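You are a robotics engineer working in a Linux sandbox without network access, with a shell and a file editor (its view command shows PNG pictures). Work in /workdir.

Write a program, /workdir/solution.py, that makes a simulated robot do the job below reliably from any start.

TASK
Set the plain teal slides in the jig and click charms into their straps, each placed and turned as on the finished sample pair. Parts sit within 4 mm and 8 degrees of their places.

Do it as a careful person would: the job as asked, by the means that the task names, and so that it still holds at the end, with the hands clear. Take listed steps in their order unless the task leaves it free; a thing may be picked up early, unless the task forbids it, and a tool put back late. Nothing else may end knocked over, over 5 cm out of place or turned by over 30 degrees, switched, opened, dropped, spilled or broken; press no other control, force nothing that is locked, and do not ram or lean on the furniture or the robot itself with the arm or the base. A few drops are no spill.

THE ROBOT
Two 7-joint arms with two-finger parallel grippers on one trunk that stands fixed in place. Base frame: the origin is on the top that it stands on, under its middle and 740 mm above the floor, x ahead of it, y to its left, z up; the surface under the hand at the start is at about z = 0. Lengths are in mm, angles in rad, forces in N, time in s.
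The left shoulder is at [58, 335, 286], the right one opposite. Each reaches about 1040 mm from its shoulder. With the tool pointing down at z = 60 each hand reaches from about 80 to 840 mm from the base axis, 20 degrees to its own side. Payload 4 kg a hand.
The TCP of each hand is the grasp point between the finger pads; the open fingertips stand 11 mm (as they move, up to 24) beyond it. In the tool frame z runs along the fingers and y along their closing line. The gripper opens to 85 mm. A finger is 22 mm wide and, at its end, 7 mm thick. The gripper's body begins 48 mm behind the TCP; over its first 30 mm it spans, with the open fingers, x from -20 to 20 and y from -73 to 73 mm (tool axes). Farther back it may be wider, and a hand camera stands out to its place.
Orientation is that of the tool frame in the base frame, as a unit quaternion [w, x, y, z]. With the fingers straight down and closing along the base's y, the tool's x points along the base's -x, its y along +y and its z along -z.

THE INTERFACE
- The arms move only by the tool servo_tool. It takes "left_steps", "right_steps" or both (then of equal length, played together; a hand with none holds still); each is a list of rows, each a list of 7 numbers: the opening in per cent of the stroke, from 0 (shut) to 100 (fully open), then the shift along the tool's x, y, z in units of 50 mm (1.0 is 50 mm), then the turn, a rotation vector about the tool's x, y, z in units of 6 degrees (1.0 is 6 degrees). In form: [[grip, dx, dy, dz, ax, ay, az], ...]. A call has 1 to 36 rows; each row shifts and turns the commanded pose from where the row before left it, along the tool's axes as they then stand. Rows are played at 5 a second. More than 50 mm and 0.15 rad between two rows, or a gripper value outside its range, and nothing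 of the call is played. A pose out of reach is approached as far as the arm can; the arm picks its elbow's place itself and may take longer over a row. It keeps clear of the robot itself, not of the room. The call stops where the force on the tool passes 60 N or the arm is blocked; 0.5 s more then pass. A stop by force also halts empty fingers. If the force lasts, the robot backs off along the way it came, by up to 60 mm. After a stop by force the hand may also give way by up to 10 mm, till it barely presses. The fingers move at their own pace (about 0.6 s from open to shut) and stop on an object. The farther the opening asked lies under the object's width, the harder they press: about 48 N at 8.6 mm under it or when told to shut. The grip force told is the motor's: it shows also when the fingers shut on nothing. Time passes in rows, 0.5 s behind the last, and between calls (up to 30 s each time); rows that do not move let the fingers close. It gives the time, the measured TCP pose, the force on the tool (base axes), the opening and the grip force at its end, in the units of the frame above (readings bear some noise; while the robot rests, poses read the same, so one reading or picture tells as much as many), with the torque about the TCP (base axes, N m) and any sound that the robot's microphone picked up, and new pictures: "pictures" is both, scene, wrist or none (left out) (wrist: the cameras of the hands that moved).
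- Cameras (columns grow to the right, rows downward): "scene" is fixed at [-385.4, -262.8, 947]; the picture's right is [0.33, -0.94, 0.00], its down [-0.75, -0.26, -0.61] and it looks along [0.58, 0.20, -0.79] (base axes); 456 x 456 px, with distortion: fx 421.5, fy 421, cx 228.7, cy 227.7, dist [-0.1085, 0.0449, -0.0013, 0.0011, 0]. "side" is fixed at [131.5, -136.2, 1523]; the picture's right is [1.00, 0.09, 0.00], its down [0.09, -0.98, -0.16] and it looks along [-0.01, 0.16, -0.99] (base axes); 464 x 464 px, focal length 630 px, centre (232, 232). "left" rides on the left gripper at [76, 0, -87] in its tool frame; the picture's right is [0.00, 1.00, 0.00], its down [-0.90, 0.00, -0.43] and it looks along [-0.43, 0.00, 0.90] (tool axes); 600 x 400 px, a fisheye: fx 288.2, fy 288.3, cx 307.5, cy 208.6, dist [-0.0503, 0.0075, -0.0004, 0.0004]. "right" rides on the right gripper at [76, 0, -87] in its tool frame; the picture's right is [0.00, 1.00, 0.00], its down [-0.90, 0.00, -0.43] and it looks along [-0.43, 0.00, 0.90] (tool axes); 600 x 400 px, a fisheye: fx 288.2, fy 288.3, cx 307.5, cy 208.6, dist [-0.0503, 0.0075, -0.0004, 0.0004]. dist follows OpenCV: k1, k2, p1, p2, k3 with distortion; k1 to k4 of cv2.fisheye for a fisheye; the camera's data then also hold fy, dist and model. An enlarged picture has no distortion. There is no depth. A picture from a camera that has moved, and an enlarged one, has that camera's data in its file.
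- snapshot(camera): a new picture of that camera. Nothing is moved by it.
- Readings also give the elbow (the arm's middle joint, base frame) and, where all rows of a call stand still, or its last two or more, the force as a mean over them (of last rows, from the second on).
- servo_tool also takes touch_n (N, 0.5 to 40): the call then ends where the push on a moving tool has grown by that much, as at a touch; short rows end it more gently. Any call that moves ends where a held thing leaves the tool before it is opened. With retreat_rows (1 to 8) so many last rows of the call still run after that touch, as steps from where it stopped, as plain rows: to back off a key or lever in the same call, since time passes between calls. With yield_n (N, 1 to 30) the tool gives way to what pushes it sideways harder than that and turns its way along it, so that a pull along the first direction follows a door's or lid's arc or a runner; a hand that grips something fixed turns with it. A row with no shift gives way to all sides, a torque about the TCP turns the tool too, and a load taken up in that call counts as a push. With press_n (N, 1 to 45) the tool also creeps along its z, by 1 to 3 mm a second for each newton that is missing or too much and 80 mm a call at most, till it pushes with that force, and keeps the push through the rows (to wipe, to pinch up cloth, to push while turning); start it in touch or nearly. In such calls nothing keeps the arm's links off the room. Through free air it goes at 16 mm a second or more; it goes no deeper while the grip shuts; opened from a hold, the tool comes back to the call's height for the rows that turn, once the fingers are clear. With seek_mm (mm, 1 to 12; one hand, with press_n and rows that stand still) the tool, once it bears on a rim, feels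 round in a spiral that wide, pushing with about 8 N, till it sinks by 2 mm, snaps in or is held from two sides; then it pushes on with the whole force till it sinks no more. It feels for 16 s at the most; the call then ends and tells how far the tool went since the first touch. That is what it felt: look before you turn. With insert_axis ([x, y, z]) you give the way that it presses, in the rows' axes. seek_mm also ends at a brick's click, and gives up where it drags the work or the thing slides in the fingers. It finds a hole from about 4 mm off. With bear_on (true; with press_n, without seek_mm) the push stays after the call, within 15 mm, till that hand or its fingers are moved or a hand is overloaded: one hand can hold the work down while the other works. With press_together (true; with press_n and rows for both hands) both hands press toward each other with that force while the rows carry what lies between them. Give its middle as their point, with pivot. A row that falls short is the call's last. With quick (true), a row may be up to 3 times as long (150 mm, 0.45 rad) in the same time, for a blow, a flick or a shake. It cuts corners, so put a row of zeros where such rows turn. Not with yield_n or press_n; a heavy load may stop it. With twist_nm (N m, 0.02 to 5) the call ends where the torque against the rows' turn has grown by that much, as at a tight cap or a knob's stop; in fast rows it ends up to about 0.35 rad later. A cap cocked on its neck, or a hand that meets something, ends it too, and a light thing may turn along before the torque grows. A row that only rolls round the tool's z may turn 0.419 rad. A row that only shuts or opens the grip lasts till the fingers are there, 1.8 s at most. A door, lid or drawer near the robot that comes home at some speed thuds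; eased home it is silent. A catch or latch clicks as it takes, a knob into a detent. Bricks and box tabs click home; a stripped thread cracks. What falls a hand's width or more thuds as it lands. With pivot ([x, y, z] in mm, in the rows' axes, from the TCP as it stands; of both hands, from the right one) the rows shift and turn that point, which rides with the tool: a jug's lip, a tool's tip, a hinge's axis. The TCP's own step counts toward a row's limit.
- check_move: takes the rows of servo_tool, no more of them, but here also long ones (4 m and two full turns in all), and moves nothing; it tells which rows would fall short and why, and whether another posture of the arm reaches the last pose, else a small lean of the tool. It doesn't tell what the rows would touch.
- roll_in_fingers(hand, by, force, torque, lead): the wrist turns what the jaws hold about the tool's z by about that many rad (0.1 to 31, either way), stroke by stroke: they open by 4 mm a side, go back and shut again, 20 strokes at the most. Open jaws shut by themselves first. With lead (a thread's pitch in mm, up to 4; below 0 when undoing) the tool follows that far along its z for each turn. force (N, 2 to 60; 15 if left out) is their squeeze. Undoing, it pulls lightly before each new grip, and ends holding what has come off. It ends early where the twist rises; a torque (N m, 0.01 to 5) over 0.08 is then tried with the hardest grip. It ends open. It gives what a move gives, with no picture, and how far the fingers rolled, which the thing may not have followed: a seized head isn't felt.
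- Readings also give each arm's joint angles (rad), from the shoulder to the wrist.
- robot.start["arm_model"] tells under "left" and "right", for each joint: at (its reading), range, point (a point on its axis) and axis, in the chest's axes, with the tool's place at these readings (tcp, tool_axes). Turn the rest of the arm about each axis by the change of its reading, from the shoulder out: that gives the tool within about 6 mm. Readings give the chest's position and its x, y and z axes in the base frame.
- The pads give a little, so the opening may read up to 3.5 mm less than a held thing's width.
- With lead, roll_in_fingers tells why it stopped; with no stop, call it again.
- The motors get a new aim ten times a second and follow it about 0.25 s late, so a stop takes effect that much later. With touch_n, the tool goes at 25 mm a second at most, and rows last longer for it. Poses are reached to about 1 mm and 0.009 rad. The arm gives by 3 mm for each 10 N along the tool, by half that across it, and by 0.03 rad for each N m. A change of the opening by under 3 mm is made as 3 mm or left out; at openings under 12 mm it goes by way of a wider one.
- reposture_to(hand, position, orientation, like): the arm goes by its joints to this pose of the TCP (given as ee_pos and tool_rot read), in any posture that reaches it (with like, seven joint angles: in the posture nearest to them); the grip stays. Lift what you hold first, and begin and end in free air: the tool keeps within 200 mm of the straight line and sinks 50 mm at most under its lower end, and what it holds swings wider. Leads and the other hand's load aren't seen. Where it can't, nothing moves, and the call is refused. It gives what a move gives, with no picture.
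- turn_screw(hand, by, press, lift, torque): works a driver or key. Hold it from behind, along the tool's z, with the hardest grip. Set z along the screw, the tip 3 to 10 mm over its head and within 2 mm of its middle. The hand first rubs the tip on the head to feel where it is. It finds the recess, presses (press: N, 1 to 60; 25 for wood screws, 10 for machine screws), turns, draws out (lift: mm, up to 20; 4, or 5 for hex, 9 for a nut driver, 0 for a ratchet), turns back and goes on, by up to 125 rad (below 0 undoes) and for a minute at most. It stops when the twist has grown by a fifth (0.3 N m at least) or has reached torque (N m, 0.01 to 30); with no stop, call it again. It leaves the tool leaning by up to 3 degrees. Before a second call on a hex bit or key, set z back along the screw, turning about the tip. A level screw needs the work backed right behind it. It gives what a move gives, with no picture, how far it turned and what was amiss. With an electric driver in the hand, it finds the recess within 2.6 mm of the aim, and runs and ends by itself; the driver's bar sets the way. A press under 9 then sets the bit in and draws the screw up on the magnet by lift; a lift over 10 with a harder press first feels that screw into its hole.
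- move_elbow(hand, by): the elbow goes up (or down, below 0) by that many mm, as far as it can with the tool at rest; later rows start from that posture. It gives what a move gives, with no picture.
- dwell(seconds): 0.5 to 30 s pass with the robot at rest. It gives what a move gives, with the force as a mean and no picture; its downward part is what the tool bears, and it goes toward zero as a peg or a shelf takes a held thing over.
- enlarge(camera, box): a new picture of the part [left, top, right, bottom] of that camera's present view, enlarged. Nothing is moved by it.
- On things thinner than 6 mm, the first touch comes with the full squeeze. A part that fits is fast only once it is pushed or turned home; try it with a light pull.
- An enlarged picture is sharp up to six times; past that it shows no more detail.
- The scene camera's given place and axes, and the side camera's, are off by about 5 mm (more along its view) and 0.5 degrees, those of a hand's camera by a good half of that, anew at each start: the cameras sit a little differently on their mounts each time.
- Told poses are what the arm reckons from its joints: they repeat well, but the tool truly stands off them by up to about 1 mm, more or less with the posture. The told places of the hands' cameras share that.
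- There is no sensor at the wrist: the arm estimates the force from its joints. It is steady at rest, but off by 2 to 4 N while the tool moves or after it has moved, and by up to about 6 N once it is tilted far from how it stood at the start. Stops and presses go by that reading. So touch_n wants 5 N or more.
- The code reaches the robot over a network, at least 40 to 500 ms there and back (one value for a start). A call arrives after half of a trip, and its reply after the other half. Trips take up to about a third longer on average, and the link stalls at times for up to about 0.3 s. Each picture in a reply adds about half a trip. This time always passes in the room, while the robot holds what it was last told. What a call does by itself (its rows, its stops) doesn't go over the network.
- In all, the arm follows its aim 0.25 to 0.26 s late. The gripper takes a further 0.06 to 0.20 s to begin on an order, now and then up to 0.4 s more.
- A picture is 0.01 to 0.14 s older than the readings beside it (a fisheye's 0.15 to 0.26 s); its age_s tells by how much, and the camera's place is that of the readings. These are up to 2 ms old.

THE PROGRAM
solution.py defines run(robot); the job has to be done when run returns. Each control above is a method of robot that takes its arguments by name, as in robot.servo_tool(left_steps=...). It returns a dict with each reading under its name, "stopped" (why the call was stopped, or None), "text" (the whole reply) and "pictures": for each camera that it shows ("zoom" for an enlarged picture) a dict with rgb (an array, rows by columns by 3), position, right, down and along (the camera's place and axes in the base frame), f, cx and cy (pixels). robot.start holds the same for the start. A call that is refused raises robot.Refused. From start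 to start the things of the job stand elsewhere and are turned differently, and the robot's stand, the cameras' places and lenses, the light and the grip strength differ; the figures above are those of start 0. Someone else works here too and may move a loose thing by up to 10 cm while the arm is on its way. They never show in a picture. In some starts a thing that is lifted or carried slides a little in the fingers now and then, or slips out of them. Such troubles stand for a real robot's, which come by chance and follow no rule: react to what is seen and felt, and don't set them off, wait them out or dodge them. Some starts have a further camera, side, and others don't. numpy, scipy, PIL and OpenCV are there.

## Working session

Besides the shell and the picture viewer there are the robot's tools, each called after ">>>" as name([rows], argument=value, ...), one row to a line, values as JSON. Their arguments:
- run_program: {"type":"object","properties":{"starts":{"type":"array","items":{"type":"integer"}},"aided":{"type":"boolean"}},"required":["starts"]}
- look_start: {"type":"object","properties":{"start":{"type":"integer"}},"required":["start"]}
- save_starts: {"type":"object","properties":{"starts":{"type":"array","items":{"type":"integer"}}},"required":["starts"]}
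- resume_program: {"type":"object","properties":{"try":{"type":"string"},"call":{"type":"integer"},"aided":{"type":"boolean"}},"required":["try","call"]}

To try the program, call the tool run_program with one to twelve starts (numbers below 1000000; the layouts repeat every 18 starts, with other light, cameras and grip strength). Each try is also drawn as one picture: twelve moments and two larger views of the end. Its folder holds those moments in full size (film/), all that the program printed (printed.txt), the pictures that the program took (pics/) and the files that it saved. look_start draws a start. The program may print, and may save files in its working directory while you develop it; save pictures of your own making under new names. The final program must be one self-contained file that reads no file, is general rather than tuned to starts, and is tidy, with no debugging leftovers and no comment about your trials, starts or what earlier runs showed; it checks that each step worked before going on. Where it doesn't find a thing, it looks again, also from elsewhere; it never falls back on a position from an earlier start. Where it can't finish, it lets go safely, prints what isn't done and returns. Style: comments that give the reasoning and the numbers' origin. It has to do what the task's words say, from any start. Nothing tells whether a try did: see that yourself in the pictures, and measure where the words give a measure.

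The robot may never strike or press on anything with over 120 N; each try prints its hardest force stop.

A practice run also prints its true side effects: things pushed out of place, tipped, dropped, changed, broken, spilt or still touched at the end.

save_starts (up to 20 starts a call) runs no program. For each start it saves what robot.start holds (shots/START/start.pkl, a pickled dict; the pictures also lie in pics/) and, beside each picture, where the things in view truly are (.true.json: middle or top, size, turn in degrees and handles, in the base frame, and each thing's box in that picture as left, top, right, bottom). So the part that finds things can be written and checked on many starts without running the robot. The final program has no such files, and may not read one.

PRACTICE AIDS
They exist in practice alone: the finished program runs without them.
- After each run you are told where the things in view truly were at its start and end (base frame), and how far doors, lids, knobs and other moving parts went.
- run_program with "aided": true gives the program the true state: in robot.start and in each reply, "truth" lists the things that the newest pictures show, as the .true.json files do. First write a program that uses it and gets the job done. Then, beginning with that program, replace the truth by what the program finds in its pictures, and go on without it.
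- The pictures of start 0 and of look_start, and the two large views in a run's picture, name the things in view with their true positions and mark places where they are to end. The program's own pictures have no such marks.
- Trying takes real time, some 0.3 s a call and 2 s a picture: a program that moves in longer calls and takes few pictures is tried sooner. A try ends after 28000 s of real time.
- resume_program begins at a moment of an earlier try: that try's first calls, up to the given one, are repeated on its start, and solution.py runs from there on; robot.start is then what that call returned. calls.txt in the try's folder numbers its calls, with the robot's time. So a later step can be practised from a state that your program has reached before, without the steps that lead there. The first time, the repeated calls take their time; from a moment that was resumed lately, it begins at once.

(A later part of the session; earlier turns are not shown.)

>>> run_program(starts=[0,2,5,7,12,14])

```text
start 0: the program ran to its end; ended at 1476 s after 770 calls; force stops 0; side effects: none; picture: runs/019_start0/film.png
truly, at the start (base frame, mm): plain teal left-foot slide middle [387.0, 458.0, 30.0], turned 146.0 degrees; plain teal right-foot slide middle [234.0, 222.0, 30.0], turned -100.0 degrees; star charm middle [66.0, -211.0, 9.0], turned -134.0 degrees; heart charm middle [291.0, -288.0, 8.0], turned -41.0 degrees; fish charm middle [163.0, -286.0, 7.0], turned -37.0 degrees; flower charm middle [457.0, -95.0, 9.0], turned 46.0 degrees; flower charm middle [351.0, -90.0, 9.0], turned -42.0 degrees; star charm middle [247.0, -239.0, 9.0], turned -37.0 degrees; heart charm middle [155.0, -52.0, 11.0], turned -153.0 degrees; fish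 charm middle [190.0, -90.0, 7.0], turned -72.0 degrees; sample sign middle [584.0, -175.0, 46.0], turned -90.0 degrees; cloud charm middle [415.0, -186.0, 15.0], turned -150.0 degrees; sandal strap middle [485.0, -520.0, 35.0], turned -95.0 degrees; finished left-foot sample middle [575.0, 98.0, 38.0], turned -90.0 degrees; leaf charm middle [365.0, -135.0, 15.0], turned -75.0 degrees; left-foot massage sole middle [315.0, -445.0, 15.0], turned -92.0 degrees
truly, at the end (base frame, mm): plain teal left-foot slide middle [310.0, 99.0, 39.0], turned -90.0 degrees; plain teal right-foot slide middle [310.0, -7.0, 39.0], turned -91.0 degrees; star charm middle [361.0, -23.0, 70.0], turned -91.0 degrees; heart charm middle [360.0, 85.0, 70.0], turned -90.0 degrees; fish charm middle [324.0, -22.0, 70.0], turned -91.0 degrees; flower charm middle [324.0, 85.0, 70.0], turned 89.0 degrees; flower charm middle [361.0, 7.0, 70.0], turned -91.0 degrees; star charm middle [361.0, 116.0, 70.0], turned -18.0 degrees; heart charm middle [324.0, 7.0, 70.0], turned -90.0 degrees; fish charm middle [324.0, 115.0, 70.0], turned -90.0 degrees
 the commanded pose is now the measured one []
Setback: something slipped out of the right hand.
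 641  1225 inspect right [ 441.8 -241.     0. ] 170
 647  1235 charm fish [ 506. -130.   10.] 0.83 [ 503.  -131.1   11.8] [0.7 0.7 0. ]
 647  1235 plan: handover to right slide
 647  1235 take fish charm left 0.55 lean 15.0 width 6.0
 653  1249 refit fish charm [-0.5  0.3 -0.4] [0.8 0.1 0.3] 0.94 155
 656  1256 shut 0.62 5.9
 660  1268 take fish charm right 1.7 lean 45.0 width 14.2
 664  1278 refit fish charm [1.  0.  0.6] [ 0.6  0.1 -0.6] 0.99 149
 667  1286 shut 0.84 14.0
 675  1304 refit fish charm [-0.6 -1.  -1.1] [ 0.1  4.2 -3.5] 0.68 117
 676  1304 refit right slide [-0.6 -0.  -0.2] [ 0.1  0.  -0. ] 0.73 91
 678  1309 insert short 6.89 [ 1.  -1.   2.1]
Setback: the fish charm missed its hole.
 689  1330 inspect left [320.2 269.9   0. ] 170
 695  1339 charm fish [322. 270.  10.] 0.84 [322.  270.7   7.1] [-0. -0.  1.]
 695  1339 plan: direct to right slide
 695  1339 take fish charm right 1.8 lean 1.0 width 14.2
 701  1354 refit fish charm [-0.4  0.7  0.6] [-0.8  0.  -0.2] 0.97 149
 704  1360 shut 1.37 13.7
 708  1366 refit fish charm [0.3 0.3 0. ] [-0.9  2.3 -1.2] 0.67 120
 709  1366 refit right slide [ 0.5  0.3 -0. ] [-0.   0.1  0.1] 0.75 92
 711  1371 insert short 7.31 [-0.2 -1.9  3. ]
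Setback: the fish charm missed its hole.
 720  1387 inspect right [318.4 270.6   0. ] 170
 728  1402 charm fish [322. 270.  10.] 0.79 [320.2 271.4   7.3] [-0. -0.  1.]
 728  1402 plan: direct to right slide
 728  1402 take fish charm right 0.99 lean 16.0 width 14.2
 735  1420 refit fish charm [-0.   0.3  0.3] [-0.5  0.4  0.1] 0.98 117
 738  1427 shut 1.06 13.7
 742  1432 refit fish charm [ 0.6 -0.4  0.1] [ 0.1  0.5 -1. ] 0.9 99
 743  1432 refit right slide [ 0.9 -0.7  0.1] [ 0.1 -0.   0.2] 0.8 55
 745  1438 insert short 2.03 [ 0.  -0.3  4.8]
 748  1442 refit fish charm [ 0.4 -0.1  0.5] [ 0.2 -0.1 -0.2] 1.0 116
 748  1442 offset 1.8 0.3
 753  1451 press 20 [ 0.8  1.1 -0.5] [-2.8 -3.9 19.9] 0
 754  1453   > servo_tool None ['heard: snap']
 754  1453 press 28 [ 0.7  0.8 -1.4] [-4.3 -5.9 29. ] 1
 762  1463 check heart charm 1.5 0.6 0.96
 762  1463 check flower charm 1.3 0.6 0.97
 762  1463 check star charm 1.1 0.8 0.99
 762  1463 check fish charm 1.0 0.2 0.93
 768  1470 check heart charm 0.7 1.1 1.0
 768  1470 check flower charm 0.9 0.4 0.97
 768  1470 check star charm 1.0 0.4 0.95
 768  1470 check fish charm 1.0 0.4 0.96
Both slides are finished.
 770  1476 real 2242 cpu 202

start 2: the program ran to its end; ended at 1062 s after 531 calls; force stops 0; side effects: none; picture: runs/019_start2/film.png
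truly, at the start (base frame, mm): plain teal left-foot slide middle [217.0, 525.0, 30.0], turned -46.0 degrees; plain teal right-foot slide middle [259.0, 328.0, 30.0], turned -107.0 degrees; star charm middle [151.0, 130.0, 9.0], turned 128.0 degrees; heart charm middle [269.0, 15.0, 9.0], turned -1.0 degrees; fish charm middle [378.0, 7.0, 11.0], turned -12.0 degrees; flower charm middle [429.0, 8.0, 9.0], turned 124.0 degrees; flower charm middle [84.0, -42.0, 9.0], turned -9.0 degrees; star charm middle [339.0, -211.0, 9.0], turned -50.0 degrees; heart charm middle [189.0, -139.0, 11.0], turned 3.0 degrees; fish charm middle [359.0, -149.0, 7.0], turned 145.0 degrees; leaf charm middle [365.0, -35.0, 15.0], turned -75.0 degrees; cloud charm middle [415.0, -86.0, 15.0], turned -150.0 degrees; charm rack middle [315.0, -60.0, 7.0], turned -90.0 degrees; sample sign middle [584.0, -75.0, 46.0], turned -90.0 degrees; finished right-foot sample middle [575.0, 92.0, 38.0], turned -90.0 degrees; finished left-foot sample middle [575.0, 198.0, 38.0], turned -90.0 degrees
truly, at the end (base frame, mm): plain teal left-foot slide middle [311.0, 199.0, 39.0], turned -89.0 degrees; plain teal right-foot slide middle [312.0, 94.0, 39.0], turned -89.0 degrees; star charm middle [360.0, 214.0, 70.0], turned 126.0 degrees; heart charm middle [360.0, 185.0, 70.0], turned -90.0 degrees; fish charm middle [325.0, 215.0, 70.0], turned -95.0 degrees; flower charm middle [325.0, 185.0, 70.0], turned 151.0 degrees; flower charm middle [362.0, 109.0, 70.0], turned 30.0 degrees; star charm middle [363.0, 80.0, 70.0], turned -18.0 degrees; heart charm middle [326.0, 108.0, 70.0], turned -89.0 degrees; fish charm middle [327.0, 79.0, 70.0], turned -90.0 degrees
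  10.] 0.96 [ 294.7 -206.1    6.4] [0.7 0.7 0. ]
 397   794 plan: handover to left slide
 397   794 take fish charm left 0.47 lean 2.0 width 6.0
 403   806 refit fish charm [ 0.  -0.4 -0.1] [-0.8 -0.5 -0.2] 0.96 140
 406   813 shut 0.35 6.0
 410   821 take fish charm right 1.12 lean 67.0 width 14.2
 414   830 refit fish charm [-0.1 -0.2 -1. ] [ 0.5 -1.1 -1.3] 0.95 148
 417   836 shut 0.73 14.0
 427   857 refit fish charm [ 0.   0.1 -0.5] [ 1.1  4.4 -1.4] 0.68 107
 428   857 refit left slide [-0.6  1.4 -0.4] [-0.1  0.1  0.1] 0.6 73
 430   862 insert short 1.82 [-0.6  0.1  4.2]
 433   866 refit fish charm [-0.5 -0.2  0. ] [ 0.3 -0.3 -3.7] 0.97 151
 433   866 offset 1.3 3.7
 438   874   > servo_tool None ['heard: snap']
 438   874 press 20 [-0.1 -0.6 -1.9] [-2.9 -6.3 19.6] 1
 439   876 ===== the fish charm on the right slide
 439   876 plan: handover to right slide
 439   876 take fish charm left 0.9 lean 0.0 width 6.0
 446   892 refit fish charm [ 0.4 -0.4 -0. ] [1.  0.8 0.5] 0.88 83
 449   898 shut 0.13 6.0
 452   909   > servo_tool stopped in row 34 (left hand): the held thing left the tool; the commanded pose is now the measured one []
Setback: something slipped out of the left hand.
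 458   919 inspect left [521.2 319.7   0. ] 170
 464   925 charm fish [598. 302.  10.] 0.86 [599.  300.8   8.7] [-0.  0. -1.]
 464   925 plan: handover to right slide
 464   925 take fish charm left 0.09 lean 30.0 width 6.0
 468   937 refit fish charm [-0.1  0.3 -0. ] [-0.  -2.3  0.6] 0.88 179
 471   943 shut 0.45 6.0
 483   978 take fish charm right 1.68 lean 75.0 width 14.2
 488   986 refit fish charm [-0.1 -0.1 -0.5] [0.8 0.1 1.3] 0.97 159
 491   993 shut 0.59 14.0
 503  1020 refit fish charm [ 0.3  0.4 -0.6] [-1.5 -0.3 -2.4] 0.96 112
 504  1020 refit right slide [-0.1 -1.1  0.4] [0.  0.  0.2] 0.8 59
 506  1025 insert short 2.21 [1.5 0.  4. ]
 509  1028 refit fish charm [0.4 0.5 0.3] [ 1.1 -0.6 -0.4] 0.98 150
 509  1028 offset 1.6 1.4
 514  1037 press 20 [-0.  -0.2 -1. ] [-1.7 -6.4 19.8] 0
 515  1039   > servo_tool None ['heard: snap']
 515  1039 press 28 [-0.3 -0.4 -2.1] [-2.6 -8.1 27.4] 1
 523  1049 check heart charm 0.9 3.7 0.85
 523  1049 check flower charm 0.8 1.7 0.91
 523  1049 check star charm 0.9 1.5 0.86
 523  1049 check fish charm 1.0 4.3 0.86
 529  1056 check heart charm 1.8 1.0 0.75
 529  1056 check flower charm 2.2 1.2 0.81
 529  1056 check star charm 2.4 0.8 0.74
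 529  1056 check fish charm 1.9 0.4 0.77
Both slides are finished.
 531  1062 real 1790 cpu 220

start 5: the program ran to its end; ended at 895 s after 542 calls; force stops 0; side effects: none; picture: runs/019_start5/film.png
truly, at the start (base frame, mm): plain teal left-foot slide middle [362.0, 287.0, 30.0], turned 1.0 degrees; plain teal right-foot slide middle [174.0, 70.0, 30.0], turned -92.0 degrees; star charm middle [398.0, -208.0, 8.0], turned -125.0 degrees; heart charm middle [220.0, -429.0, 8.0], turned -47.0 degrees; fish charm middle [307.0, -397.0, 7.0], turned 176.0 degrees; flower charm middle [201.0, -245.0, 11.0], turned 179.0 degrees; flower charm middle [106.0, -214.0, 9.0], turned -80.0 degrees; star charm middle [330.0, -463.0, 9.0], turned -97.0 degrees; heart charm middle [113.0, -135.0, 11.0], turned -177.0 degrees; fish charm middle [443.0, -316.0, 7.0], turned -15.0 degrees; cloud charm middle [365.0, -336.0, 15.0], turned -150.0 degrees; finished left-foot sample middle [525.0, -52.0, 38.0], turned -90.0 degrees; sample sign middle [534.0, -325.0, 46.0], turned -90.0 degrees; finished right-foot sample middle [525.0, -158.0, 38.0], turned -90.0 degrees; leaf charm middle [315.0, -285.0, 15.0], turned -75.0 degrees; charm rack middle [265.0, -310.0, 7.0], turned -90.0 degrees
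truly, at the end (base frame, mm): plain teal left-foot slide middle [261.0, -54.0, 39.0], turned -90.0 degrees; plain teal right-foot slide middle [260.0, -158.0, 39.0], turned -90.0 degrees; star charm middle [310.0, -39.0, 70.0], turned 126.0 degrees; heart charm middle [274.0, -144.0, 70.0], turned -91.0 degrees; fish charm middle [275.0, -173.0, 70.0], turned -92.0 degrees; flower charm middle [275.0, -68.0, 70.0], turned -31.0 degrees; flower charm middle [311.0, -144.0, 70.0], turned -30.0 degrees; star charm middle [311.0, -173.0, 70.0], turned -19.0 degrees; heart charm middle [310.0, -68.0, 70.0], turned -90.0 degrees; fish charm middle [275.0, -38.0, 70.0], turned -91.0 degrees
3.5
 428   715 refit star charm [-0.4 -0.3 -0.5] [ 0.   0.1 -0. ] 0.8 161
 429   715 refit left slide [-0.2 -0.5  0. ] [ 0.1  0.1 -0.1] 0.98 89
 431   719 insert short 1.21 [0.4 1.4 3.2]
 434   722 refit star charm [ 0.  -0.5 -0.1] [-0.3 -0.2  0.3] 0.89 173
 434   722 offset 1.2 0.5
 440   733 press 20 [ 0.3  0.6 -1.6] [-3.  -4.2 19.9] 0
 441   734   > servo_tool None ['heard: snap']
 441   734 press 28 [-0.1  0.1 -2.7] [-4.8 -5.7 27.1] 1
 442   736 ===== the fish charm on the right slide
 442   736 plan: handover to right slide
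 442   736 take fish charm right 0.58 lean 15.0 width 6.0
 446   742 refit fish charm [ 0.  -0.4 -0.8] [-0.4  0.5  0. ] 0.97 177
 449   748 shut 0.73 6.1
 453   756 take fish charm left 1.92 lean 45.0 width 14.2
 457   764 refit fish charm [-1.1  0.3 -1.2] [1.5 0.1 0.1] 0.97 159
 460   770 shut 0.71 13.6
 467   786 refit fish charm [0.1 1.  0.1] [ 0.7  0.3 -1.9] 0.83 102
 468   786 refit right slide [ 1.1 -0.3 -0.2] [0.  0.  0.1] 0.74 87
 470   790 insert short 3.0 [-1.2 -0.3  7.3]
Setback: the left hand fell short (None).
 476   797 inspect left [ 275.3 -173.9    0. ] 170
 482   802 charm fish [ 274.7 -177.1   70. ] 0.9 [ 275.3 -173.5   69.6] [-0.  0.  1.]
 482   802 offset 2.3 1.2
 487   812   > servo_tool None ['heard: snap']
 487   812 press 20 [-0.3 -0.6 -1.5] [-2.6  5.6 19.8] 1
 488   814 ===== the fish charm on the left slide
 488   814 plan: handover to left slide
 488   814 take fish charm right 0.91 lean 0.0 width 6.0
 494   825 refit fish charm [ 0.1 -0.5  0.2] [ 0.8  0.6 -0.3] 0.81 94
 497   830 shut 1.57 6.1
 501   838 take fish charm left 1.92 lean 45.0 width 14.2
 505   845 refit fish charm [0.6 1.1 1.4] [ 0.6 -0.7  1.8] 0.96 151
 508   850 shut 1.08 13.9
 515   860 refit fish charm [ 0.9 -0.4 -0.3] [-0.6  0.  -1.2] 0.82 121
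 516   860 refit left slide [ 0.9  0.1 -0.5] [-0.1  0.1 -0.1] 0.69 73
 518   864 insert short 0.32 [ 0.1 -1.   3.2]
 521   868 refit fish charm [-0.1 -0.6 -0.1] [-0.3 -0.5 -0.9] 0.98 149
 521   868 offset 1.3 1.1
 526   874   > servo_tool None ['heard: snap']
 526   874 press 20 [ 0.8  0.2 -2.3] [-1.7  4.3 18.9] 1
 534   883 check heart charm 0.5 1.1 0.73
 534   883 check flower charm 0.7 1.2 0.72
 534   883 check star charm 0.8 1.0 0.79
 534   883 check fish charm 0.8 1.9 0.79
 540   890 check heart charm 1.6 0.4 0.67
 540   890 check flower charm 0.6 1.5 0.72
 540   890 check star charm 0.8 0.9 0.77
 540   890 check fish charm 1.4 1.0 0.71
Both slides are finished.
 542   895 real 1580 cpu 182

start 7: the program ran to its end; ended at 942 s after 586 calls; force stops 0; side effects: none; picture: runs/019_start7/film.png
truly, at the start (base frame, mm): plain teal left-foot slide middle [189.0, 668.0, 30.0], turned -38.0 degrees; plain teal right-foot slide middle [249.0, 434.0, 30.0], turned -104.0 degrees; star charm middle [130.0, 237.0, 9.0], turned 58.0 degrees; heart charm middle [88.0, 188.0, 8.0], turned -161.0 degrees; fish charm middle [20.0, 162.0, 7.0], turned -16.0 degrees; flower charm middle [121.0, 13.0, 9.0], turned 63.0 degrees; flower charm middle [147.0, 220.0, 9.0], turned 57.0 degrees; star charm middle [359.0, -112.0, 9.0], turned 50.0 degrees; heart charm middle [445.0, 126.0, 7.0], turned 68.0 degrees; fish charm middle [348.0, -66.0, 7.0], turned -109.0 degrees; leaf charm middle [365.0, 65.0, 15.0], turned -75.0 degrees; cloud charm middle [415.0, 14.0, 15.0], turned -150.0 degrees; charm rack middle [315.0, 40.0, 7.0], turned -90.0 degrees; sample sign middle [584.0, 25.0, 46.0], turned -90.0 degrees; finished right-foot sample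 middle [575.0, 192.0, 38.0], turned -90.0 degrees; left-foot massage sole middle [315.0, -245.0, 15.0], turned -92.0 degrees
truly, at the end (base frame, mm): plain teal left-foot slide middle [312.0, 300.0, 39.0], turned -90.0 degrees; plain teal right-foot slide middle [311.0, 193.0, 39.0], turned -90.0 degrees; star charm middle [362.0, 316.0, 70.0], turned -18.0 degrees; heart charm middle [325.0, 207.0, 70.0], turned -91.0 degrees; fish charm middle [325.0, 178.0, 70.0], turned -91.0 degrees; flower charm middle [361.0, 207.0, 70.0], turned -151.0 degrees; flower charm middle [326.0, 286.0, 70.0], turned -90.0 degrees; star charm middle [361.0, 178.0, 70.0], turned 53.0 degrees; heart charm middle [445.0, 126.0, 7.0], turned 68.0 degrees; fish charm middle [326.0, 316.0, 70.0], turned -89.0 degrees
 6.0
 453   720 refit fish charm [-1.1 -0.1  0.3] [-1.8 -0.6  0. ] 0.99 84
 456   725 shut 0.91 6.1
 459   732 take fish charm right 1.9 lean 45.0 width 14.2
 464   741 refit fish charm [ 0.2  0.4 -0.2] [ 0.7 -0.6  1.5] 0.89 158
 467   746 shut 0.37 13.9
Setback: the right hand can't reach a pose.
 487   788 inspect right [ 289.9 -119.6    0. ] 170
 493   793 charm fish [ 296. -116.   10.] 0.94 [ 294.7 -118.6    6.9] [1. 0. 0.]
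 493   793 plan: handover to right slide
 493   793 take fish charm right 0.86 lean 0.0 width 6.0
 498   804 refit fish charm [-0.6 -2.1  1.3] [ 0.2 -0.8 -0.1] 0.91 94
 501   809 shut 1.08 6.1
 504   815 take fish charm left 1.4 lean 45.0 width 14.2
 509   826 refit fish charm [-1.2 -0.4 -0.9] [ 1.2  1.2 -0.9] 0.97 149
 512   830 shut 0.52 13.6
 519   840 refit fish charm [0.5 0.4 0. ] [ 0.2  1.3 -1.9] 0.81 106
 520   840 refit right slide [-1.7  1.3  0.1] [0.  0.1 0. ] 0.58 89
 522   844 insert short 0.8 [0.6 0.5 5.9]
 525   847 refit fish charm [ 0.1 -0.4 -0. ] [-0.3 -0.1 -1.8] 0.99 150
 525   847 offset 1.3 1.8
 531   857   > servo_tool None ['heard: snap']
 531   857 press 20 [ 0.5 -0.2 -1.8] [-2.4 -0.6 20.2] 1
 532   858 ===== the fish charm on the left slide
 532   858 plan: handover to left slide
 532   858 take fish charm left 0.92 lean 0.0 width 6.0
 537   864 refit fish charm [ 0.1 -0.7  0.3] [-0.5  1.  -0.1] 0.97 178
 540   870 shut 0.93 6.1
 543   874 take fish charm right 0.83 lean 45.0 width 14.2
 547   881 refit fish charm [1.4 0.1 0.4] [-0.1  0.8  0.8] 0.97 149
 550   886 shut 1.03 13.9
 557   904 refit fish charm [ 0.8 -0.  -0.2] [-0.5  0.7 -2.4] 0.92 111
 558   904 refit left slide [-0.5  0.3  0.1] [0.2 0.  0.3] 0.84 103
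 560   907 insert short 2.16 [-0.3  1.3  1.2]
 563   910 refit fish charm [0.1 0.2 0.5] [-0.1 -0.5 -0.1] 0.89 149
 563   910 offset 1.7 0.5
 568   917   > servo_tool None ['heard: snap']
 568   917 press 20 [ 0.2  0.  -2.2] [-4.3 -6.2 20.3] 1
 578   934 check flower charm 4.1 0.5 0.64
 578   934 check star charm 3.3 4.3 0.49
 578   934 check fish charm 3.8 3.6 0.55
 584   938 check heart charm 0.5 6.3 0.32
 584   938 check flower charm 4.2 10.5 0.41
 584   938 check star charm 2.6 1.6 0.87
 584   938 check fish charm 2.1 2.0 0.91
Not done: the heart charm on the left slide is not clicked in; the flower charm on the left slide is not as on the sample; the heart charm on the right slide is not as on the sample; the flower charm on the right slide is not as on the sample.
 586   942 real 1622 cpu 212

start 12: the program ran to its end; ended at 1080 s after 609 calls; force stops 0; side effects: none; picture: runs/019_start12/film.png
truly, at the start (base frame, mm): plain teal left-foot slide middle [296.0, 173.0, 30.0], turned -90.0 degrees; plain teal right-foot slide middle [284.0, 39.0, 30.0], turned 83.0 degrees; star charm middle [78.0, -191.0, 9.0], turned -73.0 degrees; heart charm middle [15.0, -250.0, 8.0], turned 178.0 degrees; fish charm middle [121.0, -122.0, 7.0], turned 2.0 degrees; flower charm middle [235.0, -288.0, 9.0], turned 121.0 degrees; flower charm middle [438.0, -352.0, 9.0], turned 111.0 degrees; star charm middle [55.0, -438.0, 9.0], turned 158.0 degrees; heart charm middle [228.0, -479.0, 11.0], turned 68.0 degrees; fish charm middle [454.0, -478.0, 7.0], turned 79.0 degrees; sandal strap middle [435.0, -720.0, 35.0], turned -95.0 degrees; finished left-foot sample middle [525.0, -102.0, 38.0], turned -90.0 degrees; left-foot massage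 sole middle [265.0, -645.0, 15.0], turned -92.0 degrees; sample sign middle [534.0, -375.0, 46.0], turned -90.0 degrees; large red knob middle [322.0, -761.0, 12.0], turned -90.0 degrees; finished right-foot sample middle [525.0, -208.0, 38.0], turned -90.0 degrees
truly, at the end (base frame, mm): plain teal left-foot slide middle [263.0, -104.0, 39.0], turned -90.0 degrees; plain teal right-foot slide middle [262.0, -209.0, 39.0], turned -89.0 degrees; star charm middle [313.0, -88.0, 70.0], turned -18.0 degrees; heart charm middle [275.0, -195.0, 70.0], turned -89.0 degrees; fish charm middle [276.0, -224.0, 70.0], turned -90.0 degrees; flower charm middle [312.0, -194.0, 70.0], turned 31.0 degrees; flower charm middle [277.0, -118.0, 70.0], turned 151.0 degrees; star charm middle [312.0, -224.0, 70.0], turned 127.0 degrees; heart charm middle [313.0, -118.0, 70.0], turned -89.0 degrees; fish charm middle [277.0, -89.0, 70.0], turned -92.0 degrees
1 shut 0.65 22.8
 496   886 refit star charm [0.2 0.7 0.1] [-0.   0.4  0.2] 0.91 148
 497   886 refit right slide [-0.1 -1.1 -0.5] [-0.  -0.1 -0.1] 0.7 97
 499   890 insert short 1.61 [2.3 0.5 5.1]
 502   893 refit star charm [-0.1 -0.1 -0. ] [-0.1  0.2 -0.1] 0.97 182
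 502   893 offset 1.2 0.2
 507   900 press 20 [ 0.  -0.1 -1.3] [-0.8  7.7 21.1] 0
 508   902   > servo_tool None ['heard: snap']
 508   902 press 28 [ 0.  -0.1 -2.1] [-1.7 10.1 27.6] 1
 509   904 ===== the fish charm on the left slide
 509   904 plan: handover to left slide
 509   904 take fish charm right 0.88 lean 0.0 width 6.0
 515   916 refit fish charm [-0.9 -1.   0.2] [0.1 0.1 0.2] 0.95 177
 518   922 shut 0.84 6.1
 522   932 take fish charm left 1.95 lean 45.0 width 14.2
 528   944 refit fish charm [ 0.2  0.3 -0.4] [ 0.2 -0.1  0. ] 0.99 150
 531   949 shut 1.05 13.6
 540   968 refit fish charm [ 0.5 -0.  -0.5] [ 0.1  0.7 -0.8] 0.83 102
 541   968 refit left slide [ 0.3 -0.1 -0.3] [0.1 0.1 0.1] 0.85 73
 543   972 insert short 2.48 [2.7 0.  5.9]
 546   975 refit fish charm [ 0.5 -0.1  0.5] [-0.2 -0.2 -1.3] 0.98 151
 546   975 offset 1.8 1.3
 551   982 press 20 [ 0.2 -0.6 -0.5] [ 0.4  3.7 20.3] 0
 552   984   > servo_tool None ['heard: snap']
 552   984 press 28 [-0.1 -0.5 -1.6] [-1.   7.5 28.8] 1
 553   986 ===== the fish charm on the right slide
 553   986 plan: handover to right slide
 553   986 take fish charm left 0.51 lean 0.0 width 6.0
 557   990 refit fish charm [-0.1  0.1 -0.1] [ 0.4 -0.2 -0. ] 0.96 159
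 560   996 shut 0.77 6.1
 564  1004 take fish charm right 1.09 lean 45.0 width 14.2
 570  1018 refit fish charm [ 1.4 -0.4  0.8] [-0.1  0.1 -1.1] 0.97 150
 573  1023 shut 0.67 13.9
 581  1042 refit fish charm [ 0.1  1.3 -1.4] [ 0.4 -0.2 -0.4] 0.84 100
 582  1042 refit right slide [ 0.7 -1.3  0.2] [0.1 0.1 0. ] 0.8 73
 584  1046 insert short 1.84 [-0.1  0.4  1. ]
 587  1049 refit fish charm [0.3 0.9 0.2] [ 1.3  0.  -0.2] 0.97 147
 587  1049 offset 1.7 1.3
 592  1056   > servo_tool None ['heard: snap']
 592  1056 press 20 [ 0.2  0.5 -1.5] [-3.1 -1.6 19.9] 1
 601  1069 check heart charm 3.0 1.7 0.99
 601  1069 check flower charm 3.0 0.8 0.96
 601  1069 check star charm 3.0 0.7 0.99
 601  1069 check fish charm 2.8 1.4 0.97
 607  1076 check heart charm 6.3 6.9 0.42
 607  1076 check flower charm 1.1 1.1 0.75
 607  1076 check star charm 1.3 0.6 0.88
 607  1076 check fish charm 1.2 0.8 0.74
Not done: the heart charm on the right slide is not as on the sample.
 609  1080 real 1779 cpu 195

start 14: the program ran to its end; ended at 1702 s after 840 calls; force stops 0; side effects: charm left fish is still touched; picture: runs/019_start14/film.png
truly, at the start (base frame, mm): plain teal left-foot slide middle [258.0, 350.0, 30.0], turned 45.0 degrees; plain teal right-foot slide middle [249.0, 135.0, 30.0], turned -82.0 degrees; star charm middle [123.0, -259.0, 9.0], turned -46.0 degrees; heart charm middle [504.0, -257.0, 8.0], turned -115.0 degrees; fish charm middle [395.0, -189.0, 7.0], turned 159.0 degrees; flower charm middle [69.0, -64.0, 9.0], turned 20.0 degrees; flower charm middle [193.0, -360.0, 9.0], turned 5.0 degrees; star charm middle [380.0, -357.0, 9.0], turned 162.0 degrees; heart charm middle [124.0, -119.0, 11.0], turned -119.0 degrees; fish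 charm middle [315.0, -194.0, 9.0], turned -27.0 degrees; finished left-foot sample middle [575.0, -2.0, 38.0], turned -90.0 degrees; finished right-foot sample middle [575.0, -108.0, 38.0], turned -90.0 degrees; cloud charm middle [415.0, -286.0, 15.0], turned -150.0 degrees; leaf charm middle [365.0, -235.0, 15.0], turned -75.0 degrees; charm rack middle [315.0, -260.0, 7.0], turned -90.0 degrees; sample sign middle [584.0, -275.0, 46.0], turned -90.0 degrees
truly, at the end (base frame, mm): plain teal left-foot slide middle [311.0, -2.0, 39.0], turned -89.0 degrees; plain teal right-foot slide middle [312.0, -108.0, 39.0], turned -89.0 degrees; star charm middle [362.0, 14.0, 70.0], turned -88.0 degrees; heart charm middle [362.0, -16.0, 70.0], turned -89.0 degrees; fish charm middle [360.0, 160.0, 61.0], turned -86.0 degrees; flower charm middle [326.0, -17.0, 70.0], turned 32.0 degrees; flower charm middle [362.0, -93.0, 70.0], turned 90.0 degrees; star charm middle [363.0, -123.0, 70.0], turned -161.0 degrees; heart charm middle [326.0, -93.0, 70.0], turned -89.0 degrees; fish charm middle [327.0, -122.0, 70.0], turned -90.0 degrees; finished left-foot sample middle [575.0, -2.0, 38.0], turned -90.0 degrees; leaf charm middle [365.0, -235.0, 15.0], turned -75.0 degrees; charm rack middle [315.0, -260.0, 7.0], turned -90.0 degrees; finished right-foot sample middle [575.0, -108.0, 38.0], turned -90.0 degrees; cloud charm middle [415.0, -286.0, 15.0], turned -150.0 degrees; sample sign middle [584.0, -275.0, 46.0], turned -90.0 degrees
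 if (path := self.leg(goal)) is None:
                ~~~~~~~~^^^^^^
  File "solution.py", line 866, in leg
    if len(postures) == len(path) and self.allowed(path):
                                      ~~~~~~~~~~~~^^^^^^
  File "solution.py", line 839, in allowed
    return "fall short" not in self.link.call("check_move", **{f"{self.name}_steps": rows})["text"]
                               ~~~~~~~~~~~~~~^^^^^^^^^^^^^^^^^^^^^^^^^^^^^^^^^^^^^^^^^^^^^^
  File "solution.py", line 2028, in call
    if self.state['clock'] > LIMIT: raise RuntimeError('dev time limit')
                                    ^^^^^^^^^^^^^^^^^^^^^^^^^^^^^^^^^^^^
RuntimeError: dev time limit
Traceback (most recent call last):
  File "solution.py", line 2050, in run
    try: _run(robot)
         ~~~~^^^^^^^
  File "solution.py", line 2006, in run
    left = job.work()
  File "solution.py", line 1997, in work
    self.persist(self.fill, socket)
    ~~~~~~~~~~~~^^^^^^^^^^^^^^^^^^^
  File "solution.py", line 1966, in persist
    return step(*arguments)
  File "solution.py", line 1945, in fill
    self.bring(socket, near or free)
    ~~~~~~~~~~^^^^^^^^^^^^^^^^^^^^^^
  File "solution.py", line 1894, in bring
    self.hand_over(charm, *plan)
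    ~~~~~~~~~~~~~~^^^^^^^^^^^^^^
  File "solution.py", line 1872, in hand_over
    self.take(take, charm)
    ~~~~~~~~~^^^^^^^^^^^^^
  File "solution.py", line 1761, in take
    hand.travel(thing.pose @ hold.pose @ shift(0, 0, -STANDOFF))
    ~~~~~~~~~~~^^^^^^^^^^^^^^^^^^^^^^^^^^^^^^^^^^^^^^^^^^^^^^^^^
  File "solution.py", line 957, in travel
    if self.head_for(self.arm.forward(np.array([easy]))[0][0]) and self.head_for(goal):
                                                                   ~~~~~~~~~~~~~^^^^^^
  File "solution.py", line 938, in head_for
    if (path := self.leg(goal)) is None:
                ~~~~~~~~^^^^^^
  File "solution.py", line 866, in leg
    if len(postures) == len(path) and self.allowed(path):
                                      ~~~~~~~~~~~~^^^^^^
  File "solution.py", line 839, in allowed
    return "fall short" not in self.link.call("check_move", **{f"{self.name}_steps": rows})["text"]
                               ~~~~~~~~~~~~~~^^^^^^^^^^^^^^^^^^^^^^^^^^^^^^^^^^^^^^^^^^^^^^
  File "solution.py", line 2028, in call
    if self.state['clock'] > LIMIT: raise RuntimeError('dev time limit')
                                    ^^^^^^^^^^^^^^^^^^^^^^^^^^^^^^^^^^^^
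RuntimeError: dev time limit

 841  1702 real 2627 cpu 354
```

```bash
cd /workdir; mkdir -p dev_bak_019; cp dev/p*.py dev/d_dev.py dev_bak_019/; grep -v "refit\|press\|shut\|offset\|servo_tool None" runs/019_start7/printed.txt | cut -c1-170
```

```text
  11    12 inspect right [330.   0.   0.] 400
  14    15 inspect right [312. 244.   9.] 196
  14    15 flat [311.3 245.8   0. ] -0.2 [0.97, 0.53, 0.23, 0.2]
  19    25 inspect left [256. 420.  30.] 141
  19    25 flat [249.  434.7  -0. ] -14.2 [0.84, 0.41, 0.4, 0.38]
  19    25 slide -1 False [249.  434.7  -0. ] -14.2
  22    31 inspect left [572. 184.  30.] 141
  22    31 flat [576.9 185.7   0. ] -4.5 [0.5, 0.47, 0.38, 0.36]
  22    31 slide -1 True [576.9 185.7   0. ] -4.51
  25    33 inspect left [580. 304.  30.] 141
  25    33 flat [577.1 297.4  -0. ] -0.1 [0.59, 0.43, 0.37, 0.37]
  25    33 slide 1 True [577.1 297.4  -0. ] -0.11
  28    36 inspect left [400 300   0] 200
  31    41 inspect left [192. 616.  30.] 141
  31    41 flat [188.7 667.7  -0. ] 52.3 [0.83, 0.53, 0.42, 0.3]
  31    41 slide 1 False [188.7 667.7  -0. ] 52.25
  34    50 inspect left [320.  40.  14.] 164
  34    50 flat [316.   39.4   0. ] -0.0 [0.85, 0.85, 0.21, 0.2]
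  37    58 inspect left [690 300   0] 200
  40    62 inspect left [690   0   0] 200
  43    65 inspect left [400   0   0] 200
  46    68 inspect left [580.  24.  68.] 140
  49    71 inspect left [580.  24.  68.] 140
  49    71 sign [580.   24.   68.    1.5   0.5] [580.   24.   68.    1.6   0.5] 0.021009501
  55    77 sample fish charm 0.86 [589.2 176.8  62.6] -90.0
  55    77 sample heart charm 0.99 [589.4 206.6  62.7] -90.2
  55    77 sample star charm 0.86 [625.7 176.6  62.3] -18.0
  55    77 sample flower charm 0.92 [625.6 206.6  62.5] -90.1
  62    89 sample flower charm 0.88 [588.8 283.1  63.6] -90.1
  62    89 sample fish charm 0.87 [588.8 312.9  63.4] -90.2
  62    89 sample heart charm 0.94 [624.9 283.   63.6] -90.1
  62    89 sample star charm 0.91 [625.  312.8  63.7] -162.2
  70   106 charm heart [ 92. 186.  10.] 0.91 [ 88.4 188.7   5.9] [ 0.2 -0.7  0.7]
  78   120 charm heart [448. 128.  10.] 0.76 [443.3 124.8   7. ] [ 0.9 -0.4  0. ]
  84   141 charm flower [448. 148.  12.] 0.62 [446.8 131.8  14.5] [ 0.9 -0.4 -0. ]
  90   150 charm flower [448. 148.  12.] 0.35 [444.8 135.3  17.8] [ 0.3  0.8 -0.6]
  96   161 charm flower [154. 222.  12.] 0.73 [148.2 219.6  10. ] [-0.  0. -1.]
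 102   176 charm star [130. 238.  10.] 0.8 [130.9 236.6   5.6] [ 0. -0.  1.]
 108   182 charm star [ 362. -114.   10.] 0.98 [ 358.9 -113.6    7.1] [0. 0. 1.]
 114   190 charm fish [346. -64.  10.] 0.98 [348.9 -66.5   7.8] [-0.9  0.3  0. ]
 122   203 charm fish [ 24. 160.  10.] 0.85 [ 21.2 163.3   6. ] [-0.3 -1.   0. ]
 122   203 take right slide right -0.69 lean 21.0 width 78.0
 138   227 seat short 2.71
 147   235 seated [-1.  -0.5 -2.1] [-0.1 -1.8 -0. ] 0.62
 147   235 take left slide left -0.59 lean 8.0 width 78.0
 162   261 seat short 1.35
 171   268 seated [-1.1 -0.  -1.2] [ 0.8  0.1 -0.4] 0.84
 171   268 ===== the heart charm on the right slide
 171   268 plan: direct to right slide
 171   268 take heart charm left 0.33 lean 45.0 width 23.0
 186   292 insert short 2.22 [ 0.5 -0.8  2.5]
 196   306 ===== the heart charm on the left slide
 200   312 inspect left [443.3 124.8   7. ] 240
Setback: the fingers find no room round the heart charm.
 203   314 inspect left [443.3 124.8   7. ] 240
Setback: the fingers find no room round the heart charm.
 206   317 inspect left [443.3 124.8   7. ] 240
Setback: the fingers find no room round the heart charm.
 209   320 inspect left [443.3 124.8   7. ] 240
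Setback: the fingers find no room round the heart charm.
 212   322 inspect left [443.3 124.8   7. ] 240
Setback: the fingers find no room round the heart charm.
 215   325 inspect left [443.3 124.8   7. ] 240
Setback: the fingers find no room round the heart charm.
 215   325 ===== the flower charm on the right slide
 215   325 plan: handover to right slide
 215   325 take flower charm left 0.65 lean 0.0 width 6.0
Setback: the flower charm is not where it was.
 223   337 inspect left [446.8 131.8   0. ] 170
 226   340 inspect left [400   0   0] 200
 229   343 inspect left [400 300   0] 200
 232   347 inspect left [690   0   0] 200
 238   352 charm flower [446. 150.  12.] 0.36 [440.7 137.2  11.3] [-1.   0.   0.2]
 241   358 inspect left [690 300   0] 200
 247   364 charm flower [442. 354.  12.] 0.31 [425.8 350.7  11.2] [ 1.  -0.  -0.1]
 250   371 inspect left [110   0   0] 200
 256   378 charm flower [120.  16.  12.] 0.76 [121.9  14.   10.3] [0. 0. 1.]
 256   378 plan: direct to right slide
 256   378 take flower charm right 1.6 lean 1.0 width 21.3
 273   415 insert short 3.09 [-2.8  0.5  5. ]
 283   428 ===== the flower charm on the left slide
 283   428 plan: handover to left slide
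 283   428 take flower charm left 0.23 lean 45.0 width 6.0
 295   453   > servo_tool stopped in row 15 (left hand): the held thing left the tool; the commanded pose is now the measured one []
Setback: something slipped out of the left hand.
 302   462 inspect left [390.2  38.2   0. ] 170
 308   466 charm flower [408.2  31.9  20. ] 0.89 [404.7  34.5  22.8] [ 0.4 -0.5  0.7]
 308   466 plan: direct to left slide
 308   466 take flower charm right 0.81 lean 42.0 width 23.2
 320   487   > servo_tool stopped in row 9 (right hand): the held thing left the tool; the commanded pose is now the measured one []
Setback: something slipped out of the right hand.
 327   500 inspect left [365.  160.9   0. ] 170
 330   502 inspect left [400 300   0] 200
 337   509 charm flower [304. 110.  12.] 0.94 [313.  112.1  10.1] [-0.7 -0.7  0. ]
 337   509 plan: relocate
 337   509 take flower charm left 0.92 lean 20.0 width 21.6
 354   539 inspect left [ 261.5 -150.4    0. ] 170
 360   544 charm flower [ 256. -146.   12.] 0.75 [ 257.5 -150.    12.5] [0.3 1.  0. ]
 360   544 plan: handover to left slide
 360   544 take flower charm left 0.7 lean 15.0 width 6.0
 371   571 take flower charm right 1.88 lean 45.0 width 21.3
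 388   601 insert short 2.69 [-1.1  0.   4.7]
 398   616 ===== the star charm on the right slide
 398   616 plan: direct to right slide
 398   616 take star charm right 1.82 lean 1.0 width 23.0
 413   650 insert short 1.66 [-1.8 -0.3  2.4]
 422   662 ===== the star charm on the left slide
 422   662 plan: direct to left slide
 422   662 take star charm right 1.02 lean 15.0 width 24.0
 438   695 insert short 0.94 [-0.9  0.8  2.3]
 449   714 ===== the fish charm on the right slide
 449   714 plan: handover to right slide
 449   714 take fish charm left 0.94 lean 0.0 width 6.0
 459   732 take fish charm right 1.9 lean 45.0 width 14.2
Setback: the right hand can't reach a pose.
 487   788 inspect right [ 289.9 -119.6    0. ] 170
 493   793 charm fish [ 296. -116.   10.] 0.94 [ 294.7 -118.6    6.9] [1. 0. 0.]
 493   793 plan: handover to right slide
 493   793 take fish charm right 0.86 lean 0.0 width 6.0
 504   815 take fish charm left 1.4 lean 45.0 width 14.2
 522   844 insert short 0.8 [0.6 0.5 5.9]
 532   858 ===== the fish charm on the left slide
 532   858 plan: handover to left slide
 532   858 take fish charm left 0.92 lean 0.0 width 6.0
 543   874 take fish charm right 0.83 lean 45.0 width 14.2
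 560   907 insert short 2.16 [-0.3  1.3  1.2]
 578   934 check flower charm 4.1 0.5 0.64
 578   934 check star charm 3.3 4.3 0.49
 578   934 check fish charm 3.8 3.6 0.55
 584   938 check heart charm 0.5 6.3 0.32
 584   938 check flower charm 4.2 10.5 0.41
 584   938 check star charm 2.6 1.6 0.87
 584   938 check fish charm 2.1 2.0 0.91
Not done: the heart charm on the left slide is not clicked in; the flower charm on the left slide is not as on the sample; the heart charm on the right slide is not as on
 586   942 real 1622 cpu 212
```

```bash
cd /workdir; grep -v "refit\|press\|shut\|offset\|servo_tool None\|^ *File\|^    \|sample " runs/019_start14/printed.txt | cut -c1-150
```

```text
  10    17 inspect left [330.   0.   0.] 400
  13    20 inspect left [312. -56.   9.] 196
  13    20 flat [310.  -54.6  -0. ] 0.0 [0.97, 0.56, 0.26, 0.24]
  16    25 inspect left [248. 136.  30.] 141
  16    25 flat [247.8 135.6  -0. ] 8.1 [0.77, 0.38, 0.35, 0.31]
  16    25 slide -1 False [247.8 135.6  -0. ] 8.13
  19    30 inspect left [260. 348.  30.] 141
  19    30 flat [258.5 349.6  -0. ] 134.8 [0.79, 0.35, 0.31, 0.25]
  19    30 slide 1 False [258.5 349.6  -0. ] 134.8
  22    35 inspect left [ 576. -108.   30.] 141
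  22    35 flat [ 573.9 -108.8   -0. ] -0.5 [0.53, 0.4, 0.38, 0.36]
  22    35 slide -1 True [ 573.9 -108.8   -0. ] -0.51
  25    39 inspect left [576.  -4.  30.] 141
  25    39 flat [574.5  -1.6   0. ] 0.3 [0.59, 0.39, 0.35, 0.33]
  25    39 slide 1 True [574.5  -1.6   0. ] 0.31
  28    47 inspect left [ 316. -256.   14.] 164
  28    47 flat [ 315.1 -259.5   -0. ] -0.0 [0.9, 0.9, 0.19, 0.18]
  33    61 inspect right [ 580. -276.   68.] 140
  36    66 inspect right [ 580. -276.   68.] 140
  36    66 sign [ 580.  -276.    68.     1.5    0.5] [ 580.  -276.    68.     1.6    0.8] 0.0127192605
  54    95 charm heart [ 508. -262.   10.] 0.9 [ 504.5 -258.4    7.8] [ 0.6 -0.3  0.7]
  62   113 charm heart [ 128. -118.   10.] 0.45 [ 125.5 -114.7    7.2] [ 0.9 -0.5  0. ]
  70   137 charm heart [ 678. -154.   10.] 0.24 [ 664.  -139.5    9.9] [ 0.4 -0.7  0.5]
  73   150 inspect right [400   0   0] 200
  76   155 inspect right [110   0   0] 200
  82   163 charm heart [ 508. -246.   10.] 0.19 [ 503.5 -251.5   18.2] [-0.5  0.9 -0. ]
  85   176 inspect right [ 400 -300    0] 200
  88   180 inspect right [ 110 -300    0] 200
  94   188 charm heart [ 496. -260.   10.] 0.18 [ 489.3 -262.6   10.4] [1.  0.2 0.1]
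  99   206 inspect left [400 300   0] 200
 108   219 charm heart [ 682. -168.   10.] 0.32 [ 684.4 -162.2   13.8] [ 0. -1.  0.]
 111   231 inspect right [690   0   0] 200
 114   238 inspect right [110 300   0] 200
 121   255 charm heart [ 372. -660.   10.] 0.26 [ 371.3 -667.3    8.8] [0.2 0.2 1. ]
 124   268 inspect right [ 690 -300    0] 200
 129   276 inspect left [690 300   0] 200
 136   287 charm heart [ 130. -122.   10.] 0.82 [ 123.6 -116.8    9.6] [ 0.9 -0.5 -0. ]
 145   315 charm flower [ 192. -362.   12.] 0.46 [ 193.3 -360.8    6.5] [-0.   0.1  1. ]
 151   328 charm flower [ 66. -64.  12.] 0.39 [ 69.3 -61.5  10.6] [-0.2  0.3 -0.9]
 157   340 charm flower [350. 326.  12.] 0.17 [339.5 327.    9.7] [-0.7 -0.7  0. ]
 163   351 charm flower [422.7  -3.3  20. ] 0.26 [415.   -7.5  17.8] [ 0.9 -0.   0.4]
 169   363 charm flower [ 338. -190.   12.] 0.5 [ 332.3 -192.8   21.9] [-0.  -1.   0.1]
 177   381 charm flower [ 422.7 -105.5   20. ] 0.22 [ 423.4 -102.5   13.4] [ 0.9  0.  -0.4]
 183   391 charm flower [ 450. -122.   12.] 0.27 [ 432.3 -115.5   19.5] [ 1.  -0.  -0.1]
 191   409 charm flower [ 394. -626.   12.] 0.44 [ 388.9 -612.    11.3] [-0.  -1.   0.2]
 197   422 charm flower [ 324. -662.   12.] 0.24 [ 324.1 -664.     8.6] [0.3 0.2 0.9]
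 204   436 charm flower [ 78. -42.  12.] 0.32 [ 67.2 -57.2   8.5] [-0.  0.  1.]
 211   452 charm flower [ 192. -362.   12.] 0.71 [ 193.4 -359.6    8.3] [-0. -0.  1.]
 217   468 charm star [ 380. -358.   10.] 0.97 [ 380.5 -356.6    9.5] [-0. -0.  1.]
 223   479 charm star [ 122. -260.   10.] 0.99 [ 123.7 -259.2    9.8] [-0. -0.  1.]
 229   490 charm fish [ 318. -192.   10.] 0.83 [ 315.  -193.2    9.7] [ 0.  0. -1.]
 235   497 charm fish [ 398. -186.   10.] 0.82 [ 394.6 -189.5    8. ] [ 0.4  0.9 -0. ]
 235   497 take right slide right -0.13 lean 0.0 width 78.0
 243   514   > servo_tool stopped in row 4 (right hand): the held thing left the tool; the commanded pose is now the measured one []
Setback: something slipped out of the right hand.
 249   522 inspect right [248.3 134.4   0. ] 170
 252   526 inspect right [252. 140.  30.] 141
 252   526 flat [251.1 136.9  -0. ] 8.1 [0.76, 0.38, 0.26, 0.24]
 252   526 slide -1 False [251.1 136.9  -0. ] 8.08
 252   526 take right slide right -0.33 lean 0.0 width 78.0
 261   544   > servo_tool stopped in row 4 (right hand): the held thing left the tool; the commanded pose is now the measured one []
Setback: something slipped out of the right hand.
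 267   552 inspect right [252.5 136.6   0. ] 170
 270   555 inspect right [260. 136.  30.] 141
 270   555 flat [256.6 139.1  -0. ] 8.4 [0.81, 0.37, 0.37, 0.3]
 270   555 slide -1 False [256.6 139.1  -0. ] 8.43
 270   555 take right slide right -0.31 lean 8.0 width 78.0
 283   577 seat short 1.25
 292   586 seated [-0.5 -0.2  0.3] [ 1.8  1.2 -0.3] 0.67
 292   586 take left slide right -0.51 lean 11.0 width 78.0
 307   618 seat short 1.74
 316   628 seated [ 1.1 -0.8  0.5] [ 0.8 -0.6  0.3] 0.7
 316   628 ===== the heart charm on the right slide
 316   628 plan: handover to right slide
 316   628 take heart charm left 0.88 lean 0.0 width 6.0
 330   664 take heart charm right 1.88 lean 45.0 width 21.4
 348   699 insert short 9.04 [-0.7  0.9  2.3]
Setback: the heart charm missed its hole.
 357   714 inspect right [319.5 150.4   0. ] 170
 363   720 charm heart [326. 136.  10.] 0.96 [322.7 138.2   8.3] [ 0.4 -0.9  0. ]
 363   720 plan: handover to right slide
 363   720 take heart charm right 0.68 lean 0.0 width 6.0
 373   743 take heart charm left 1.79 lean 45.0 width 21.4
 394   786 insert short 1.23 [ 0.6 -0.1  3.2]
 404   804 ===== the heart charm on the left slide
 404   804 plan: relocate
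 404   804 take heart charm right 1.38 lean 0.0 width 23.7
 426   854 inspect left [381.6 181.8   0. ] 170
 432   862 charm heart [386. 190.  10.] 0.77 [383.  185.8   6.1] [0.3 0.6 0.7]
 432   862 plan: direct to left slide
 432   862 take heart charm left 0.76 lean 45.0 width 23.0
Setback: the hole is not where it was.
 454   910 inspect left [350.3 151.2   0. ] 170
 460   919 charm heart [352. 154.  10.] 0.76 [351.1 151.1   7.1] [-0.1  0.   1. ]
 460   919 plan: direct to left slide
 460   919 take heart charm right 1.74 lean 5.0 width 20.5
 476   959 insert short 8.0 [-1.   0.7  2.3]
Setback: the heart charm missed its hole.
 485   974 inspect right [349.3 151.    0. ] 170
 491   980 charm heart [354. 156.  10.] 0.9 [349.8 155.8   7.4] [ 0.7 -0.   0.7]
 491   980 plan: direct to left slide
 491   980 take heart charm left 0.08 lean 0.0 width 23.0
 508  1016 insert short 2.84 [2.1 0.6 7.8]
 518  1034 ===== the flower charm on the right slide
 518  1034 plan: direct to right slide
 518  1034 take flower charm left 0.93 lean 14.0 width 23.2
 533  1070 insert short 1.26 [1.7 0.3 4.8]
 544  1089 ===== the flower charm on the left slide
 544  1089 plan: handover to left slide
 544  1089 take flower charm left 0.88 lean 7.0 width 6.0
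Setback: the flower charm is not where it was.
 554  1106 inspect left [ 332.3 -192.8    0. ] 170
 559  1116 inspect right [ 400 -300    0] 200
 562  1120 inspect right [400   0   0] 200
 565  1125 inspect right [ 110 -300    0] 200
 573  1140 charm flower [ 68. -64.  12.] 0.67 [ 69.9 -62.6   6.8] [ 0. -0.  1.]
 573  1140 plan: direct to left slide
 573  1140 take flower charm left 1.7 lean 0.0 width 21.3
 587  1174 insert short 2.05 [ 1.1 -0.2  1.6]
 597  1193 ===== the star charm on the right slide
 597  1193 plan: direct to right slide
 597  1193 take star charm right 1.49 lean 1.0 width 23.0
 613  1240 insert short 8.58 [-1.8  0.2  2.4]
Setback: the star charm missed its hole.
 622  1255 inspect right [348.6 150.6   0. ] 170
 628  1262 charm star [348. 150.  10.] 0.84 [348.1 150.6   8.5] [-0. -0.  1.]
 628  1262 plan: direct to right slide
 628  1262 take star charm right 1.87 lean 1.0 width 22.9
 642  1304 insert short 0.62 [-0.8  2.   1.7]
 651  1320 ===== the star charm on the left slide
 651  1320 plan: direct to left slide
 651  1320 take star charm left 0.92 lean 15.0 width 24.0
 667  1358 insert short 2.13 [1.3 0.9 6.1]
 677  1376 ===== the fish charm on the right slide
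 677  1376 plan: handover to right slide
 677  1376 take fish charm right 0.0 lean 45.0 width 6.0
 699  1423 take fish charm left 1.92 lean 68.0 width 14.2
Setback: the left hand can't reach a pose.
 711  1451 inspect left [360.  240.2   0. ] 170
 717  1459 charm fish [362. 250.  10.] 0.83 [359.8 247.7   6. ] [0.8 0.6 0. ]
 717  1459 plan: handover to right slide
 717  1459 take fish charm right 0.52 lean 0.0 width 6.0
Setback: the fingers met something 7.4 mm short of the fish charm.
 733  1495 inspect left [361.9 247.3   0. ] 170
 739  1501 charm fish [370. 248.  10.] 0.92 [366.8 244.6   7. ] [0.9 0.5 0. ]
 739  1501 plan: handover to right slide
 739  1501 take fish charm right 0.67 lean 1.0 width 6.0
 752  1531 take fish charm left 1.63 lean 45.0 width 14.2
 770  1570 insert short 1.93 [ 1.5 -0.1  6.1]
 780  1586 ===== the fish charm on the left slide
 780  1586 plan: relocate
 780  1586 take fish charm left 1.92 lean 0.0 width 24.8
 797  1615 inspect left [349.5 179.8   0. ] 170
 803  1622 charm fish [352. 184.  10.] 0.98 [348.6 180.3   6.5] [0.4 0.9 0. ]
 803  1622 plan: handover to left slide
 803  1622 take fish charm right 0.89 lean 1.0 width 6.0
 818  1651 inspect right [349.7 178.2   0. ] 170
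 826  1666 charm fish [358. 188.  10.] 0.88 [353.4 189.5   7.7] [ 0.1  1.  -0. ]
 826  1666 plan: handover to left slide
 826  1666 take fish charm left 0.55 lean 15.0 width 6.0
 837  1692 take fish charm right 1.3 lean 45.0 width 14.2
Traceback (most recent call last):
RuntimeError: dev time limit
Traceback (most recent call last):
RuntimeError: dev time limit

 841  1702 real 2627 cpu 354
```

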